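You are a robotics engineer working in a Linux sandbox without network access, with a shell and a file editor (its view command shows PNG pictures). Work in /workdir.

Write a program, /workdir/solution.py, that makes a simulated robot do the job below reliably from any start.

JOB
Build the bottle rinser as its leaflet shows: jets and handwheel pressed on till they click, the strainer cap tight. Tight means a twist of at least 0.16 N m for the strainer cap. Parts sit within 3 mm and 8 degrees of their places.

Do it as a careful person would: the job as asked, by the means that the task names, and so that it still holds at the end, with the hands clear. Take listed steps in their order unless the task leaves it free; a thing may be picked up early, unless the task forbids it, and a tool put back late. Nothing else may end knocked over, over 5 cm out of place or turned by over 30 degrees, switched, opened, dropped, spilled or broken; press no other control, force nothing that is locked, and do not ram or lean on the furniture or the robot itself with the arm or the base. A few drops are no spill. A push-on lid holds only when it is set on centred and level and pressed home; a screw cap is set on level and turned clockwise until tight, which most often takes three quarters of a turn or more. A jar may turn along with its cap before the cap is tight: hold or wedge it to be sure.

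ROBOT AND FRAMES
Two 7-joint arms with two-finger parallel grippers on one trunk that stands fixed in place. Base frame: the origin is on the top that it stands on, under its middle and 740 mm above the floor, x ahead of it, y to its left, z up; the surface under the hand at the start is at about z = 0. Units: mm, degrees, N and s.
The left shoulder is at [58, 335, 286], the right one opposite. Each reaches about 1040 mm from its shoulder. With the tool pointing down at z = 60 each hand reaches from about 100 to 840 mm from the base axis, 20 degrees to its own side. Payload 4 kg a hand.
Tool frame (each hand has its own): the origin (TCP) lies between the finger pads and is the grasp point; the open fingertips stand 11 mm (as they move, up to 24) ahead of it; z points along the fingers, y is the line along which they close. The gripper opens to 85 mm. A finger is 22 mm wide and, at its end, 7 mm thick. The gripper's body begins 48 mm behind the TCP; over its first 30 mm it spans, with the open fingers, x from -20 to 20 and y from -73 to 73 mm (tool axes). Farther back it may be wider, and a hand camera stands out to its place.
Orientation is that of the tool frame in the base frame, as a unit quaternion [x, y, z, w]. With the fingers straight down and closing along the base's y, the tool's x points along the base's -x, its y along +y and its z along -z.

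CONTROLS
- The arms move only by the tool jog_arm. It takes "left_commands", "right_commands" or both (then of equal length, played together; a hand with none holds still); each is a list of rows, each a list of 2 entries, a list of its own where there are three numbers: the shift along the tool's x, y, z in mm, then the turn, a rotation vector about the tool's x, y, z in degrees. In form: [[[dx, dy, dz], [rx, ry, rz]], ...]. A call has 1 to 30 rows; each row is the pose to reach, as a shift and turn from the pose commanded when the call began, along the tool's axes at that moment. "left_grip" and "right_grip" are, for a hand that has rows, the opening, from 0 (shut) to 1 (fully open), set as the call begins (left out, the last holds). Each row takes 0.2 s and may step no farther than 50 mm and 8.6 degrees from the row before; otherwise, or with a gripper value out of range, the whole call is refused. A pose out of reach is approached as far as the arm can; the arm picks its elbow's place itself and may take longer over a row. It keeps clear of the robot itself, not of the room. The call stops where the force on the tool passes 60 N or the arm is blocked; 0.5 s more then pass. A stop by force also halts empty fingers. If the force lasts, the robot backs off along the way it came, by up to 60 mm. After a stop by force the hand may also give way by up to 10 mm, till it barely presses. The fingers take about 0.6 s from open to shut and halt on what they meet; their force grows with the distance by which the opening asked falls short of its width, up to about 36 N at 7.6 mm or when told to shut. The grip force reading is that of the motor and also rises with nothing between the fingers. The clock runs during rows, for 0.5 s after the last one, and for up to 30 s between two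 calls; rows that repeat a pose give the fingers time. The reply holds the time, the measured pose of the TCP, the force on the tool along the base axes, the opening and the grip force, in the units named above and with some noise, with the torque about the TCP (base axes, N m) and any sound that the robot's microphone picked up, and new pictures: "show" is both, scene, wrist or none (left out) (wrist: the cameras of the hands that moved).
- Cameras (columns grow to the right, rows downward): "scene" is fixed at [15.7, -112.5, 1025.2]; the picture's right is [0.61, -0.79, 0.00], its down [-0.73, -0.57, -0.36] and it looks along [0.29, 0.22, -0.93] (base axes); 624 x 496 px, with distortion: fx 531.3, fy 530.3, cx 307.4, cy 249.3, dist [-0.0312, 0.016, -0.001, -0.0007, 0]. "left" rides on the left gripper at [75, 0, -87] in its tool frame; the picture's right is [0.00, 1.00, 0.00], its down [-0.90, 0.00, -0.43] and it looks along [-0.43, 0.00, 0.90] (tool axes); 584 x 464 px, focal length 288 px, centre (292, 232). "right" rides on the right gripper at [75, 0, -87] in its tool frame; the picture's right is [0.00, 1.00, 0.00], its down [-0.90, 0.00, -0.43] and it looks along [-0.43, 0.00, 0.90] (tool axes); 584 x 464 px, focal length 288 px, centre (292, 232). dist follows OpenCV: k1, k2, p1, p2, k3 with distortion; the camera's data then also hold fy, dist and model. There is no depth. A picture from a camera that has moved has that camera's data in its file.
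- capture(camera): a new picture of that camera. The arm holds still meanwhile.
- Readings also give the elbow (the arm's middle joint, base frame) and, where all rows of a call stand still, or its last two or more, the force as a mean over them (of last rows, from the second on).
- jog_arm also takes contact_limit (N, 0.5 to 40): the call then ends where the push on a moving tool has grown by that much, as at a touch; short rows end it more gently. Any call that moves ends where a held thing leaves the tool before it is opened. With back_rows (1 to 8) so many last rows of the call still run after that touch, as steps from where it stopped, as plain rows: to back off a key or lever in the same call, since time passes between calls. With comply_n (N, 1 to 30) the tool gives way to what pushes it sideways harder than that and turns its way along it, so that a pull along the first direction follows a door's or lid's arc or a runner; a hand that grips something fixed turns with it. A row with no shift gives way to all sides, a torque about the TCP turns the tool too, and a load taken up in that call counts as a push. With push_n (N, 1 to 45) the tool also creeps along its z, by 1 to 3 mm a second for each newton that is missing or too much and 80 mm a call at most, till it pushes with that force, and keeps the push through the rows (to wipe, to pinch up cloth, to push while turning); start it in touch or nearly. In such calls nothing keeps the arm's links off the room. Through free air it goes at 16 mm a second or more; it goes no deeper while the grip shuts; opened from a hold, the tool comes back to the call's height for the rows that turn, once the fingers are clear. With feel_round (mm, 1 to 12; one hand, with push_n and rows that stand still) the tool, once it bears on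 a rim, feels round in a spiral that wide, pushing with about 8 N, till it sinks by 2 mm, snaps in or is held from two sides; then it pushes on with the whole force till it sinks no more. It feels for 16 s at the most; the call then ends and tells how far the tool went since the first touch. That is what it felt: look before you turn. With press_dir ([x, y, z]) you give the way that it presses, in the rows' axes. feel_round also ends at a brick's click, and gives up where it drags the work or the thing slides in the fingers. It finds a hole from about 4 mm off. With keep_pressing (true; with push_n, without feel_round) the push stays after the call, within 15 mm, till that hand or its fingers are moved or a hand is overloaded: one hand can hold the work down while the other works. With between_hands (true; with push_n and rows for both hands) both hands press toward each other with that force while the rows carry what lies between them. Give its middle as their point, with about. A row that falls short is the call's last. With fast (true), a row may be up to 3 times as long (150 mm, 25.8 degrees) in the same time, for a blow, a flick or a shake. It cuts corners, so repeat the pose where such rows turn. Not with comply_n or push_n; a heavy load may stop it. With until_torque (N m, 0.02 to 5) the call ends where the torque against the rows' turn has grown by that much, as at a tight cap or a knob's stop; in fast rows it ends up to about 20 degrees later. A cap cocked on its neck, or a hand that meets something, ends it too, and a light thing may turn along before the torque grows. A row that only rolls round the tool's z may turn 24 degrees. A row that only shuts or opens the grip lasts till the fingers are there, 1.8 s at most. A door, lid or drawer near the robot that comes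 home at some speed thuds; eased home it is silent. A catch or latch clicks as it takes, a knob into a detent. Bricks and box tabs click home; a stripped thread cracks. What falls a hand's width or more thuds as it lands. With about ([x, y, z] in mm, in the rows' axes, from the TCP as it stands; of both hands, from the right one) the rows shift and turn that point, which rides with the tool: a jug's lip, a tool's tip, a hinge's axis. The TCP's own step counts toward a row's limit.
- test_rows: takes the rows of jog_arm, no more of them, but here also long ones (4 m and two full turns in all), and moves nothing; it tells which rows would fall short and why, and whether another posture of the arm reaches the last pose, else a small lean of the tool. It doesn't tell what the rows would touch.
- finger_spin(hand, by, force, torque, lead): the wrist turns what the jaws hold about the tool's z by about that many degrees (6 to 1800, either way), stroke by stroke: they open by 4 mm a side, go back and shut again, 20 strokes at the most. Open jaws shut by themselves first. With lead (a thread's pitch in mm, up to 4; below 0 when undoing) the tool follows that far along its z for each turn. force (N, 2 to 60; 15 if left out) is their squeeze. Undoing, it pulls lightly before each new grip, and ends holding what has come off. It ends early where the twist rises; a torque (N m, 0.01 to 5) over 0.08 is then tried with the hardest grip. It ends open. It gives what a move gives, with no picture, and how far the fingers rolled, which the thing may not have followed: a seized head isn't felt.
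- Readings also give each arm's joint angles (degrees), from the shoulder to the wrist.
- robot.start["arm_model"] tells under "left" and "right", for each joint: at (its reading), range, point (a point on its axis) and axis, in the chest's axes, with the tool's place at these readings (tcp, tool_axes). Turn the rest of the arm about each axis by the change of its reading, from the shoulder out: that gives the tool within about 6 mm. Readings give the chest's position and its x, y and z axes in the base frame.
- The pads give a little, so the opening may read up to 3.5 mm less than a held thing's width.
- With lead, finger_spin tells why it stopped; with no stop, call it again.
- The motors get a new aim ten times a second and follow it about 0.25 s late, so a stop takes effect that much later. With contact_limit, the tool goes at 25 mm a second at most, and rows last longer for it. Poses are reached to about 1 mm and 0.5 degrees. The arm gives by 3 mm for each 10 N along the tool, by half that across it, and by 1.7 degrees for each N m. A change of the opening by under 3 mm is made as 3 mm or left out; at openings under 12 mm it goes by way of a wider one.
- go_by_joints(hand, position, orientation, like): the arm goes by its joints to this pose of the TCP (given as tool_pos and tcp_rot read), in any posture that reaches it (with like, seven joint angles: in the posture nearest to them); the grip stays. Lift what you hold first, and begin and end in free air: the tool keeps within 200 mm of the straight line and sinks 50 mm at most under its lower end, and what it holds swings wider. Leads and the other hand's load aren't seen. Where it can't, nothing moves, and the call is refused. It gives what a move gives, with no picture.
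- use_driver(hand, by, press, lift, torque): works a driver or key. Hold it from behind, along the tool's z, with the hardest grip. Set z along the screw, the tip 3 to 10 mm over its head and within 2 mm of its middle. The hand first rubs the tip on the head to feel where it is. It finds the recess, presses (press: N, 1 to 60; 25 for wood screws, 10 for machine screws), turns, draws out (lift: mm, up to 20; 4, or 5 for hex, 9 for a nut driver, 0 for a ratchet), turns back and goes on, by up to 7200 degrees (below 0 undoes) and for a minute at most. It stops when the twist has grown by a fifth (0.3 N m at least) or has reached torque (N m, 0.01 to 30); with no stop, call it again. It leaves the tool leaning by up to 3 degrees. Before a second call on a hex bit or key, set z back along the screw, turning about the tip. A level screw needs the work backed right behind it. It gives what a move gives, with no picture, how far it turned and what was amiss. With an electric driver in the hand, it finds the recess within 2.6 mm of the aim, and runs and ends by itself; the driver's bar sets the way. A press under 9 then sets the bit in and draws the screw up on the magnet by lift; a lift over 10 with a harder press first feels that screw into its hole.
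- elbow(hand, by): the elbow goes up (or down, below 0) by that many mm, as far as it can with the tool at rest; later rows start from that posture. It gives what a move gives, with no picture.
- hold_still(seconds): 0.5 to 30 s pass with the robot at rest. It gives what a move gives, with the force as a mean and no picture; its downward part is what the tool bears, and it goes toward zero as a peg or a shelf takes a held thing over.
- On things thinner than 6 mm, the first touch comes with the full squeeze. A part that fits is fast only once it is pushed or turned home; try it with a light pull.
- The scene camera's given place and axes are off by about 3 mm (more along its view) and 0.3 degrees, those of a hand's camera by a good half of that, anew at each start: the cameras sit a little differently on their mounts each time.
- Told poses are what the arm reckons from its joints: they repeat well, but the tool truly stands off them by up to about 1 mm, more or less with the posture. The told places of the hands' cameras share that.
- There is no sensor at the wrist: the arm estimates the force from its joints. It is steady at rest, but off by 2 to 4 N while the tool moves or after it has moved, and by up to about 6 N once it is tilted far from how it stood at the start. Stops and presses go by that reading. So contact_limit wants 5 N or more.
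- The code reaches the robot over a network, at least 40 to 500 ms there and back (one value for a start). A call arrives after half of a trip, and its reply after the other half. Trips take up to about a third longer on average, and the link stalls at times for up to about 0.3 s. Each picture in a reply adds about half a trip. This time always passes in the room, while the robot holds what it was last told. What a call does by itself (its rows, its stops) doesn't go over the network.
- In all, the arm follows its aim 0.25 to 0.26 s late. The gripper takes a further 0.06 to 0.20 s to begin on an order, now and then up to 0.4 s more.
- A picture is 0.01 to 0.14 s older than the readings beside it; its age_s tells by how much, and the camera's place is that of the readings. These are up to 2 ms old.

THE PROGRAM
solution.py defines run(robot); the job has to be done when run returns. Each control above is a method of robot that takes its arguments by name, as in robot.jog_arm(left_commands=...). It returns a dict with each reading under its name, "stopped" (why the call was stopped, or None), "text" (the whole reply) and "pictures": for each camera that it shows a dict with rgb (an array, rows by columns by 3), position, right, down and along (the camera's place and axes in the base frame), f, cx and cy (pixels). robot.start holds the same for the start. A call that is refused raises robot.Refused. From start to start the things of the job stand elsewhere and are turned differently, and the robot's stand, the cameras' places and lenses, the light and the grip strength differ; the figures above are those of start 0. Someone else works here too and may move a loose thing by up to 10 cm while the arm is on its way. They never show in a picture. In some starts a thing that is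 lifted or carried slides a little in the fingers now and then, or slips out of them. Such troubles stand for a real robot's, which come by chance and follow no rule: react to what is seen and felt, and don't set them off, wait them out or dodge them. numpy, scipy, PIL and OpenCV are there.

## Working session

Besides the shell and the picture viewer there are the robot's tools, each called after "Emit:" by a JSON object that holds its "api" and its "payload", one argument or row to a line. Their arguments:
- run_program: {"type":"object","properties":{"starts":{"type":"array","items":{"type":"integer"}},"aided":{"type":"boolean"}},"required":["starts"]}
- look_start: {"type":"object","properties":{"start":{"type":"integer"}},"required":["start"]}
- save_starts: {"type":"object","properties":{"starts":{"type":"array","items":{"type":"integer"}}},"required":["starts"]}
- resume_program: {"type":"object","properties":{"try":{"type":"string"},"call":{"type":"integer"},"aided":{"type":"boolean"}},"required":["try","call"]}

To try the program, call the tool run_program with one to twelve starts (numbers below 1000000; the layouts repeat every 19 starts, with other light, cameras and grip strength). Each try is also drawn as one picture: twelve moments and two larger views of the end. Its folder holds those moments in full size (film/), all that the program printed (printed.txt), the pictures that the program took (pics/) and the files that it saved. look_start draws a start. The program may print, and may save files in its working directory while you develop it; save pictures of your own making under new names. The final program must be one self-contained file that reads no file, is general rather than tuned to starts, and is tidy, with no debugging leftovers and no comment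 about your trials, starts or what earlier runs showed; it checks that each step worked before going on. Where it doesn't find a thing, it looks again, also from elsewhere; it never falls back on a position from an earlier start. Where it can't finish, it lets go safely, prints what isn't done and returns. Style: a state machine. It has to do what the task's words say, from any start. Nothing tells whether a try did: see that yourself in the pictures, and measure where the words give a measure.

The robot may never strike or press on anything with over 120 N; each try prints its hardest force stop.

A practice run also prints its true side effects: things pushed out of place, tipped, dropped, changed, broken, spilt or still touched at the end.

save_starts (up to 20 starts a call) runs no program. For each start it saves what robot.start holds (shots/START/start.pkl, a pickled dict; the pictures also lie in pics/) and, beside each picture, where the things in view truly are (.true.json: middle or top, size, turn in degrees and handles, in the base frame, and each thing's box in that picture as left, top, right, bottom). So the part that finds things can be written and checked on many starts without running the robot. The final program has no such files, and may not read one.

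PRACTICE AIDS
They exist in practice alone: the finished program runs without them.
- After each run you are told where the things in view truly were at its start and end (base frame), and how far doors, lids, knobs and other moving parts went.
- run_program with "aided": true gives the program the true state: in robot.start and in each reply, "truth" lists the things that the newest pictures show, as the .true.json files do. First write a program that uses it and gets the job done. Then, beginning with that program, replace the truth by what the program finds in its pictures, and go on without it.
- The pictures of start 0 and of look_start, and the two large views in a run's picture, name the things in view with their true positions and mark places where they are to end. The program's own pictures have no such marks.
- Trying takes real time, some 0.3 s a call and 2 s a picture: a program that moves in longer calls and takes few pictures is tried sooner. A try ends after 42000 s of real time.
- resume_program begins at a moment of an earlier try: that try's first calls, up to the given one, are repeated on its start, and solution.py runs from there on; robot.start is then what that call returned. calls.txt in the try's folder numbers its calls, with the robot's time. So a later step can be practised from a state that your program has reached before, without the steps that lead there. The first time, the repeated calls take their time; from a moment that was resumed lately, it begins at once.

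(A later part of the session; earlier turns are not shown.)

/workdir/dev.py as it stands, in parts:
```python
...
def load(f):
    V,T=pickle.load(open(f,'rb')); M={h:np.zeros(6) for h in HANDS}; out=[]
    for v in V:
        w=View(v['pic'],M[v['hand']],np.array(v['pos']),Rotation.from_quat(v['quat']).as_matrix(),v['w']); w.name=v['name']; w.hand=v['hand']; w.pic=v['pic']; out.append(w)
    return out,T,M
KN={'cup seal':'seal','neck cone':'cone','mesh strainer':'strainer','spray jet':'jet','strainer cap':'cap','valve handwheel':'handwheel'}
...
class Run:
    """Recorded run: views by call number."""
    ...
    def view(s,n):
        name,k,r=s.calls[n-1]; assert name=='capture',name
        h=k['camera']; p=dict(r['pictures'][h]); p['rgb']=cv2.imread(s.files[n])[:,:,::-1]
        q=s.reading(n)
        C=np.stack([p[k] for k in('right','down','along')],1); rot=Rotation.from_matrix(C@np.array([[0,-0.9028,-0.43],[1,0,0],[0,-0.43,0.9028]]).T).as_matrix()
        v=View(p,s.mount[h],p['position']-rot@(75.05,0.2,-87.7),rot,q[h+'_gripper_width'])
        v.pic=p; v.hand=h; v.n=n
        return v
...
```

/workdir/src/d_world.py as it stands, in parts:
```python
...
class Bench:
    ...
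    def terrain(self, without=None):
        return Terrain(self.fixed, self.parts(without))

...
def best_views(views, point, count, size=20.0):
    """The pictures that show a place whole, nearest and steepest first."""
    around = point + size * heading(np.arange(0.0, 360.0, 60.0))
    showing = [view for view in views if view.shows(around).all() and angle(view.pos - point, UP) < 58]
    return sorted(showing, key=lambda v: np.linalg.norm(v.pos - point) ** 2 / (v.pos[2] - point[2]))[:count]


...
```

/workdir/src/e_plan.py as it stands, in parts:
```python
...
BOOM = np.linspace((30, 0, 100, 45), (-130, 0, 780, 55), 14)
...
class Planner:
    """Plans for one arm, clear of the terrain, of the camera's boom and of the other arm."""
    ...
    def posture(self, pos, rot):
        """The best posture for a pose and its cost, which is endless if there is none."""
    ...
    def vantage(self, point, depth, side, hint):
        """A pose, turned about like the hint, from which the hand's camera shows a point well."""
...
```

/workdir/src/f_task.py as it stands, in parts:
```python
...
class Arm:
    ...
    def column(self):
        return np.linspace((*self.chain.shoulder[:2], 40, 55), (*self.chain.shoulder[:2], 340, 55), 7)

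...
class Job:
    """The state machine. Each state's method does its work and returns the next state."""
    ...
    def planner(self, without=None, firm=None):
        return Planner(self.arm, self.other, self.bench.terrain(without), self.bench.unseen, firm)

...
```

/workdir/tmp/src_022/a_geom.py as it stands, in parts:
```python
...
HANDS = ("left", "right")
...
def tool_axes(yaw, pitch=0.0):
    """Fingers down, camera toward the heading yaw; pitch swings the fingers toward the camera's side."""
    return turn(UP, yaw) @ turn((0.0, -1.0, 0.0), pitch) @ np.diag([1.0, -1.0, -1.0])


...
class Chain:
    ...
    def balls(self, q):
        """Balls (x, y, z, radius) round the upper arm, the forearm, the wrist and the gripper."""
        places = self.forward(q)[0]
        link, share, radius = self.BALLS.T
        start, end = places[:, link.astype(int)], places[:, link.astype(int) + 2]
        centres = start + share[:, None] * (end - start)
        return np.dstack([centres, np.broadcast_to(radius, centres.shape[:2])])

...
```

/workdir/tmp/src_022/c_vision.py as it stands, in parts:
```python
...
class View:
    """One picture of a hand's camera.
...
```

View /workdir/tmp/o.png

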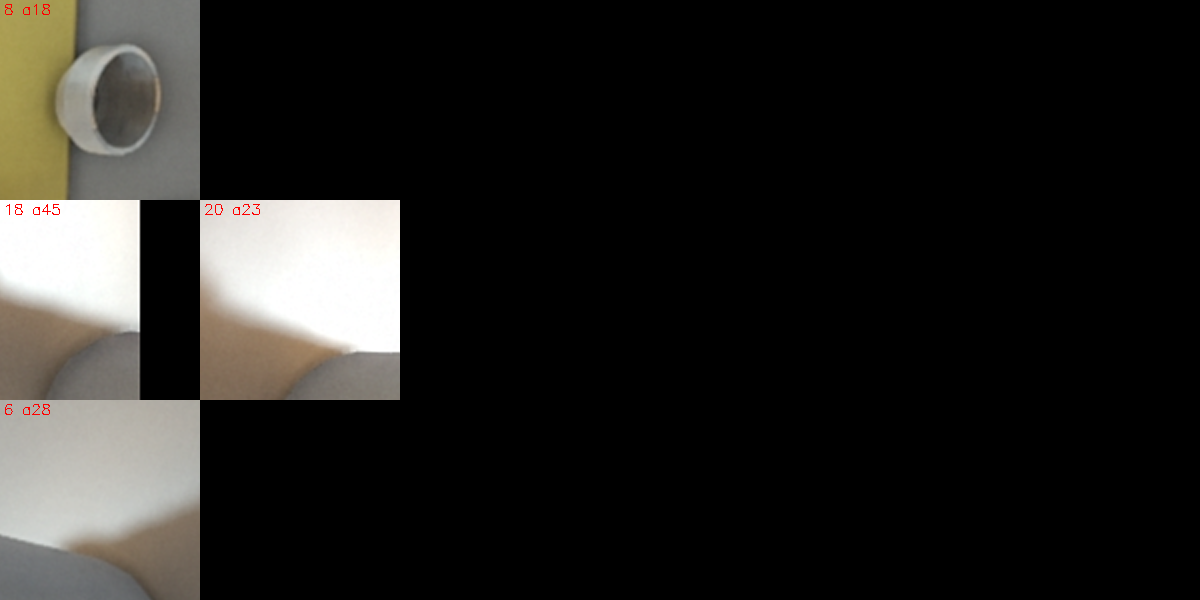

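```bash
cd /workdir && cat > tmp/cov.py <<'E'
from dev import *
R=Run('028_start1903')
caps=[i+1 for i,c in enumerate(R.calls) if c[0]=='capture' and i<52]
V=[R.view(n) for n in caps]
for v in V[:12]: print(v.n,v.pos.round(),v.rot[:,2].round(2),v.rot[:,0].round(2))
def cover(V):
    print('      '+' '.join('%4d'%y for y in range(560,-561,-40)))
    for x in range(560,39,-40):
        print('%4d  '%x+' '.join('%4d'%len(best_views(V,np.array([x,y,20.]),9,24.)) for y in range(560,-561,-40)))
cover(V)
P=[]
for s in range(19):
    for f in glob.glob(f'shots/{s}/pics/*.true.json'):
        j=json.load(open(f)); j=j if isinstance(j,list) else j.get('things',j)
        P+=[t['centre'] for t in j if isinstance(t,dict) and t.get('name') in KN]
P=np.array(P); print(P.min(0),P.max(0))
H=np.zeros((14,29),int)
for p in np.unique(P,axis=0): H[int(round((560-p[0])/40)),int(round((560-p[1])/40))]+=1
for i,r in enumerate(H): print('%4d  '%(560-40*i)+' '.join('%4s'%(c or '.') for c in r))
E
python3 - < tmp/cov.py
```

```text
4 [392. 562. 300.] [ 0.   -0.43 -0.9 ] [1. 0. 0.]
6 [229. 380. 313.] [ 0.05 -0.17 -0.98] [0.97 0.26 0.  ]
8 [391. 271. 313.] [ 0.   -0.18 -0.98] [1.   0.01 0.  ]
10 [201. 180. 313.] [ 0.   -0.18 -0.98] [1. 0. 0.]
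12 [391.  71. 313.] [ 0.   -0.18 -0.98] [1. 0. 0.]
14 [221.  11. 313.] [ 0.01 -0.18 -0.98] [1.   0.   0.01]
18 [ 392. -479.  315.] [-0.01  0.18 -0.98] [-1.    0.    0.01]
20 [ 232. -379.  315.] [-0.    0.18 -0.98] [-1. -0.  0.]
22 [ 392. -270.  315.] [-0.    0.18 -0.98] [-1.   -0.01  0.  ]
24 [ 202. -179.  315.] [-0.01  0.18 -0.98] [-1. -0.  0.]
26 [392. -69. 314.] [-0.01  0.18 -0.98] [-1.   -0.    0.01]
28 [221. -10. 315.] [-0.    0.18 -0.98] [-1. -0.  0.]
       560  520  480  440  400  360  320  280  240  200  160  120   80   40    0  -40  -80 -120 -160 -200 -240 -280 -320 -360 -400 -440 -480 -520 -560
 560     1    1    1    1    2    1    1    1    1    2    1    2    1    1    2    1    2    2    1    2    1    1    1    1    2    1    1    1    1
 520     1    1    1    1    1    2    2    1    1    1    2    3    3    3    2    3    3    3    2    2    2    1    1    1    1    1    1    1    1
 480     1    1    1    2    3    3    2    1    1    3    3    6    7    9    9    9    7    5    3    3    1    2    2    2    3    2    1    1    1
 440     1    2    2    2    3    3    2    2    2    3    5    8    8    9    9    9    9    7    5    3    2    3    2    3    3    2    2    1    1
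 400     2    2    2    2    3    3    2    3    3    5    5    7    9    9    9    9    9    7    5    4    2    2    3    3    3    2    2    1    1
 360     1    2    2    2    3    3    2    3    2    3    8    9    9    9    9    9    9    9    9    3    2    2    2    3    3    2    2    1    1
 320     1    2    2    2    3    3    3    3    4    5    9    9    9    9    9    9    9    9    9    7    4    2    2    3    3    2    2    1    1
 280     1    2    2    2    2    2    2    3    4    7    6    9    9    9    9    9    9    9    7    5    4    3    2    2    2    2    2    1    1
 240     1    2    2    2    2    2    2    3    3    5    5    7    9    9    9    9    9    7    6    4    3    3    2    2    2    2    2    1    1
 200     1    1    2    2    3    2    2    3    5    5    3    6    6    9    9    9    6    6    4    5    5    3    2    2    3    2    2    1    1
 160     0    1    2    2    3    3    2    3    2    3    3    4    6    8    9    8    6    4    3    3    3    3    2    3    3    2    2    1    1
 120     0    0    1    2    2    2    2    1    1    2    2    3    3    7    8    7    3    3    2    2    2    1    1    2    2    2    1    0    0
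  80     0    0    0    1    1    2    2    2    1    1    1    3    1    3    5    3    1    2    1    1    1    1    1    1    1    1    1    0    0
  40     0    0    0    1    1    1    1    2    2    2    1    2    2    3    2    3    2    2    1    1    1    2    1    1    1    1    1    0    0
[  38. -468.    5.] [519. 471.  57.]
 560     .    .    .    .    .    .    .    .    .    .    .    .    .    .    .    .    .    .    .    .    .    .    .    .    .    .    .    .    .
 520     .    .    .    .    .    .    .    .    .    .    .    1    1    1    .    1    .    1    1    2    .    .    1    .    .    .    .    .    .
 480     .    .    .    .    .    .    3    4    .    .    1    .    3    1    1    1    4    .    1    1    .    .    .    .    .    .    .    .    .
 440     .    .    1    .    .    1    3    3    2    6    4    1    1    1    1    1    1    1    .    1    2    .    3    2    .    .    .    .    .
 400     .    .    .    .    .    2    1    1    1    1    2    1    .    .    .    1    .    1    5    2    3    4    6    .    3    1    1    .    .
 360     .    .    .    .    1    2    4    .    2    1    2    1    1    .    .    .    .    .    4    .    5    3    6    2    3    .    .    .    .
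 320     .    .    .    .    .    2    3    2    4    1    2    .    .    .    .    .    1    2    3    5    .    4    2    2    1    .    .    .    .
 280     .    .    .    1    2    .    2    5    4    .    3    .    .    .    .    .    .    1    .    4    3    2    2    2    .    .    .    .    .
 240     .    .    .    .    .    4    2    1    1    3    .    1    .    1    .    .    .    .    3    2    2    3    1    .    .    .    .    .    .
 200     .    .    .    .    .    2    3    3    2    1    4    .    .    .    .    .    1    1    5    1    1    1    .    .    .    .    .    .    .
 160     .    .    .    .    1    1    1    1    1    .    .    1    .    .    .    .    .    3    1    .    .    .    .    1    .    .    .    .    .
 120     .    .    .    .    .    .    .    1    2    3    .    .    .    .    .    .    1    .    .    .    .    .    .    .    .    .    .    .    .
  80     .    .    .    .    .    .    .    .    .    2    2    .    .    .    .    .    .    .    .    .    .    .    .    .    .    .    .    .    .
  40     .    .    .    .    .    .    .    .    .    1    .    .    .    .    .    .    .    .    .    .    .    .    .    .    .    .    .    .    .
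```

```bash
cd /workdir && cat > tmp/cov2.py <<'E'
from dev import *
R=Run('028_start1903')
class F:
    class Refused(Exception): pass
    start=R.start
pic=R.view(4).pic
def sim(ST):
    J=Job(F()); V=[]
    for h in HANDS:
        a=J.arms[h]; a.q=Planner(a,J.arms['left' if h=='right' else 'right'],J.bench.terrain(),100).posture(a.rest,tool_axes(90.*a.side))[0]; a.pos=a.rest; a.rot=tool_axes(90.*a.side)
    for h in HANDS:
        a=J.arm=J.arms[h]; q0=a.q
        for x,y in ST:
            p=J.planner().vantage(np.array([x,a.side*y,0.]),215.,0.,tool_axes(90.*a.side))
            if not p: print('none',h,x,y); continue
            a.q=p.q
            C=p.rot@np.array([[0,-0.9028,-0.43],[1,0,0],[0,-0.43,0.9028]])
            pp=dict(pic,position=p.pos+p.rot@(75,0,-87),right=C[:,0],down=C[:,1],along=C[:,2])
            o=J.other
            V.append(View(pp,np.zeros(6),p.pos,p.rot,85,np.concatenate([BOOM,a.column(),o.column(),o.chain.balls(o.q)[0]])))
            print(h[0],V[-1].pos.round(),round(p.cost,1),end=' | ')
        a.q=q0; print()
    return V
def cover(V):
    print('      '+' '.join('%4d'%y for y in range(520,-521,-40)))
    for x in range(520,39,-40):
        print('%4d  '%x+' '.join('%4d'%len(best_views(V,np.array([x,y,20.]),9,24.)) for y in range(520,-521,-40)))
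cover(sim(((410,490),(220,400),(420,350),(190,270),(420,210),(190,140),(400,70),(220,10))))
E
python3 - < tmp/cov2.py
```

```text
l [410. 499. 315.] 0.1 | l [218. 409. 315.] 0.7 | l [420. 359. 315.] 0.2 | l [190. 279. 315.] 0.3 | l [420. 219. 315.] 0.3 | l [190. 149. 315.] 0.3 | l [400.  79. 315.] 0.3 | l [220.  19. 315.] 0.3 | 
r [ 410. -499.  315.] 0.1 | r [ 218. -409.  315.] 0.7 | r [ 420. -359.  315.] 0.2 | r [ 190. -279.  315.] 0.3 | r [ 420. -219.  315.] 0.3 | r [ 190. -149.  315.] 0.3 | r [400. -79. 315.] 0.3 | r [220. -19. 315.] 0.3 | 
       520  480  440  400  360  320  280  240  200  160  120   80   40    0  -40  -80 -120 -160 -200 -240 -280 -320 -360 -400 -440 -480 -520
 520     1    2    2    1    2    2    1    1    2    2    1    1    1    0    1    1    1    2    2    1    1    2    2    1    2    2    1
 480     1    2    3    3    3    2    2    2    2    2    2    3    3    4    3    3    2    2    2    2    2    2    3    3    3    2    1
 440     2    3    3    3    4    3    3    4    5    4    4    5    5    4    5    5    4    4    5    4    3    3    4    3    3    3    2
 400     2    3    3    4    3    4    4    4    5    4    5    5    5    4    5    5    5    4    5    4    4    4    3    4    3    3    2
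 360     2    3    3    4    3    3    4    4    4    3    4    4    4    4    4    4    4    3    4    4    4    3    3    4    3    3    2
 320     2    3    3    3    3    4    3    3    3    3    3    2    3    4    3    2    3    3    3    3    3    4    3    3    3    3    2
 280     2    3    3    3    3    4    4    3    4    3    4    4    3    2    3    4    4    3    4    3    4    4    3    3    3    3    2
 240     2    3    3    3    3    4    5    3    4    4    4    4    4    4    4    4    4    4    4    3    5    4    3    3    3    3    2
 200     2    3    3    4    3    4    5    4    4    4    6    4    6    6    6    4    6    4    4    4    5    4    3    4    3    3    2
 160     2    2    2    4    3    3    3    4    4    4    5    4    5    4    5    4    5    4    4    4    3    3    3    4    2    2    2
 120     1    1    1    2    2    0    2    2    2    2    2    2    4    4    4    2    2    2    2    2    2    0    2    2    1    1    1
  80     0    1    1    0    0    0    0    2    1    1    2    1    2    2    2    1    2    1    1    2    0    0    0    0    1    1    0
  40     0    1    1    0    0    0    0    2    1    1    2    2    1    0    1    2    2    1    1    2    0    0    0    0    1    1    0
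```

```bash
cd /workdir && ls && wc -l src/*.py && cat mk && cat devwrap.py && cat tmp/cov2.py
```

```text
__pycache__
dev.py
devwrap.py
jl
lg
lib0.py
mk
pics
runs
shots
solution.py
src
start0
tmp
tools.py
   154 src/a_geom.py
   235 src/b_shapes.py
   175 src/c_vision.py
   524 src/d_world.py
   318 src/e_plan.py
   795 src/f_task.py
  2201 total
#!/bin/bash
cd /workdir
if [ "$1" = final ]; then cat src/*.py > solution.py; else cat src/*.py devwrap.py > solution.py; fi
python3 -m py_compile solution.py && wc -l solution.py


# ================================================================ DEV WRAPPER (not part of the final program)
import pickle, time, traceback, sys
_KN={'cup seal':'seal','neck cone':'cone','mesh strainer':'strainer','spray jet':'jet','strainer cap':'cap','valve handwheel':'handwheel'}
np.set_printoptions(precision=1,suppress=True,linewidth=200)
ONLY=()
DROP=0.2
PRE=()
_LOG=[]; _S=dict(n=0,truth=[],t=0,file=None)
def _log(*a):
    line=' '.join(str(x) for x in a); _LOG.append(line)
    if _S['file']: _S['file'].write('%4d %6.1f %s\n'%(_S['n'],_S['t'],line)); _S['file'].flush()
def _err(th):
    tt=[t for t in _S['truth'] if _KN.get(t['name'])==th.kind]
    if not tt: return ''
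    t=min(tt,key=lambda t:np.linalg.norm(th.centre-t['centre']))
    return 'err %s tilt %d/%d'%(th.centre-t['centre'],round(angle(th.axis,UP)),t['tilt'])
class _Rec:
    def __init__(s,robot):
        s.robot=robot; s.start=robot.start; s.Refused=robot.Refused; s.calls=[]
    def __getattr__(s,name):
        def call(**k):
            _S['n']+=1
            try: r=getattr(s.robot,name)(**k)
            except s.Refused as e:
                s.calls.append((name,k,'REFUSED '+str(e))); _log('   REFUSED',name,str(e)[:200]); raise
            s.calls.append((name,k,{a:(b if a!='pictures' else {c:{x:y for x,y in p.items() if x!='rgb'} for c,p in b.items()}) for a,b in r.items()}))
            if r.get('truth') and name=='capture': _S['truth']=r['truth']
            _S['t']=r.get('t',_S['t'])
            if name!='capture':
                h=k.get('hand') or ('left' if 'left_commands' in k else 'right')
                ex=[l[:110] for l in r['text'].split('\n') if not l.startswith(('left_','right_','chest','t:','left joints','right joints','hardest','stops so'))]
                o={a:(round(b,2) if isinstance(b,float) else b) for a,b in k.items() if a not in('hand','like','position','orientation','press_dir','about') and not a.endswith('commands')}
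                _log('     ',name[:3],h[0],o or '',r[h+'_tool_pos'],'F',r[h+'_ft_force'],'w',r[h+'_gripper_width'],ex or '')
            return r
        return call
def _wrap(owner,name,after):
    get=(lambda:owner[name]) if isinstance(owner,dict) else (lambda:getattr(owner,name))
    f=get()
    def g(*a,**k):
        t0=time.process_time(); r=f(*a,**k); after(r,time.process_time()-t0,*a); return r
    if isinstance(owner,dict): owner[name]=g
    else: setattr(owner,name,g)
def _state(name):
    f=getattr(Job,name)
    def g(s):
        _log(name.upper(),s.arm.name,s.step and s.step.kind,s.step and s.step.place)
        _S.setdefault('count',{}); _S['count'][name]=_S['count'].get(name,0)+1
        if _S.get('hook'): _S['hook'](s,name)
        try: return f(s)
        except Trouble as e:
            _log('!! TROUBLE',e); raise
    setattr(Job,name,g)
for _st in State:
    if _st is not State.DONE: _state(_st.name.lower())
_wrap(Job,'plan_grasp',lambda g,dt,s:_log('   part',s.part.centre,'%.2f'%s.part.score,_err(s.part),'setbacks',s.part.setbacks,'| grasp',g and ('%.1f'%g.cost,g.purpose.__name__[4:8],g.opening,'lean %d'%angle(g.rot[:,2],-UP),str(g.part.seen_from(g.pos,g.rot).pos)),'%.1fs'%dt))
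_wrap(globals(),'held_pose',lambda h,dt,old,v,*a:_log('   held',h.pos,'pitch %.1f'%np.degrees(np.arctan2(h.axis[0],-h.axis[2])),'d',h.pos-old.pos,'%.1f'%angle(h.axis,old.axis),'score %.2f'%h.score,_err(h.moved(v.tool_pos,v.tool_rot)),'%.1fs'%dt))
_wrap(globals(),'seated_pose',lambda p,dt,home,*a:_log('   seated',p.pos-home.pos,'tilt %.1f'%angle(p.axis,UP),'score %.2f'%p.score,_err(p),'%.1fs'%dt))
_wrap(Job,'locate_base',lambda ok,dt,s,*a:_log('   base',ok,s.base.pos,'yaw %.2f'%np.degrees(np.arctan2(s.base.rot[1,0],s.base.rot[0,0])),'score %.2f'%s.base.score))
_wrap(Job,'calibrate',lambda v,dt,s:_log('   calibrated',len(v),s.arm.mount[:3],np.degrees(s.arm.mount[3:]).round(2).tolist(),s.base.pos))
_wrap(Bench,'update',lambda r,dt,b,*a:_log('   update',{k:b.lacking(k) for k in COUNTS if b.lacking(k)},'%.1fs'%dt,*([(p.kind[:4],p.centre.round().astype(int).tolist(),round(p.score,2)) for p in b.loose] if len(a)<2 else [])))
_swing=Arm.swing; _hold=Arm.hold
def _fuzz_hold(s,part):
    _hold(s,part); g=_S['rng']; s.drop_in=g.integers(1,3) if g.random()<DROP else 0
def _fuzz_swing(s,pos,rot,q):
    if s.held and getattr(s,'drop_in',0):
        s.drop_in-=1
        if not s.drop_in:
            u=_S['rng'].uniform(0.25,1.0); qq=s.q+u*(q-s.q); P,_,A=s.chain.forward(qq)
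            _swing(s,P[0,7],A[0],qq); _log('!! FUZZ DROP',s.held.kind,s.load().centre)
            s.grip(s.width+8); s.grip(SPECS[s.held.kind].shut); s.slipped=s.pos
            raise Trouble('fuzz drop of '+s.held.kind)
    _swing(s,pos,rot,q)
if DROP: Arm.swing=_fuzz_swing; Arm.hold=_fuzz_hold
def run(robot):
    _S['rng']=np.random.default_rng(int(abs(robot.start['left_tool_pos'][0]*1000+robot.start['right_tool_pos'][1]*77700)))
    rec=_Rec(robot); _S['file']=open('log.txt','w'); t0=time.time()
    try:
        job=Job(rec)
        if ONLY: job.steps=[x for x in job.steps if x.kind in ONLY+PRE]
        for x in job.steps:
            if x.kind in PRE: x.done=True; job.bench.fitted[x]=Thing(x.kind,np.array([330.,0,40]),np.eye(3))
        job.run()
    except Exception:
        _log(traceback.format_exc()); print(traceback.format_exc()[-900:])
    finally:
        pickle.dump(({k:v for k,v in robot.start.items() if k!='pictures'},rec.calls),open('calls.pkl','wb'))
        print('calls',_S['n'],'t',_S['t'],'real %d cpu %d'%(time.time()-t0,time.process_time()),_S.get('count'))
from dev import *
R=Run('028_start1903')
class F:
    class Refused(Exception): pass
    start=R.start
pic=R.view(4).pic
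def sim(ST):
    J=Job(F()); V=[]
    for h in HANDS:
        a=J.arms[h]; a.q=Planner(a,J.arms['left' if h=='right' else 'right'],J.bench.terrain(),100).posture(a.rest,tool_axes(90.*a.side))[0]; a.pos=a.rest; a.rot=tool_axes(90.*a.side)
    for h in HANDS:
        a=J.arm=J.arms[h]; q0=a.q
        for x,y in ST:
            p=J.planner().vantage(np.array([x,a.side*y,0.]),215.,0.,tool_axes(90.*a.side))
            if not p: print('none',h,x,y); continue
            a.q=p.q
            C=p.rot@np.array([[0,-0.9028,-0.43],[1,0,0],[0,-0.43,0.9028]])
            pp=dict(pic,position=p.pos+p.rot@(75,0,-87),right=C[:,0],down=C[:,1],along=C[:,2])
            o=J.other
            V.append(View(pp,np.zeros(6),p.pos,p.rot,85,np.concatenate([BOOM,a.column(),o.column(),o.chain.balls(o.q)[0]])))
            print(h[0],V[-1].pos.round(),round(p.cost,1),end=' | ')
        a.q=q0; print()
    return V
def cover(V):
    print('      '+' '.join('%4d'%y for y in range(520,-521,-40)))
    for x in range(520,39,-40):
        print('%4d  '%x+' '.join('%4d'%len(best_views(V,np.array([x,y,20.]),9,24.)) for y in range(520,-521,-40)))
cover(sim(((410,490),(220,400),(420,350),(190,270),(420,210),(190,140),(400,70),(220,10))))
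```

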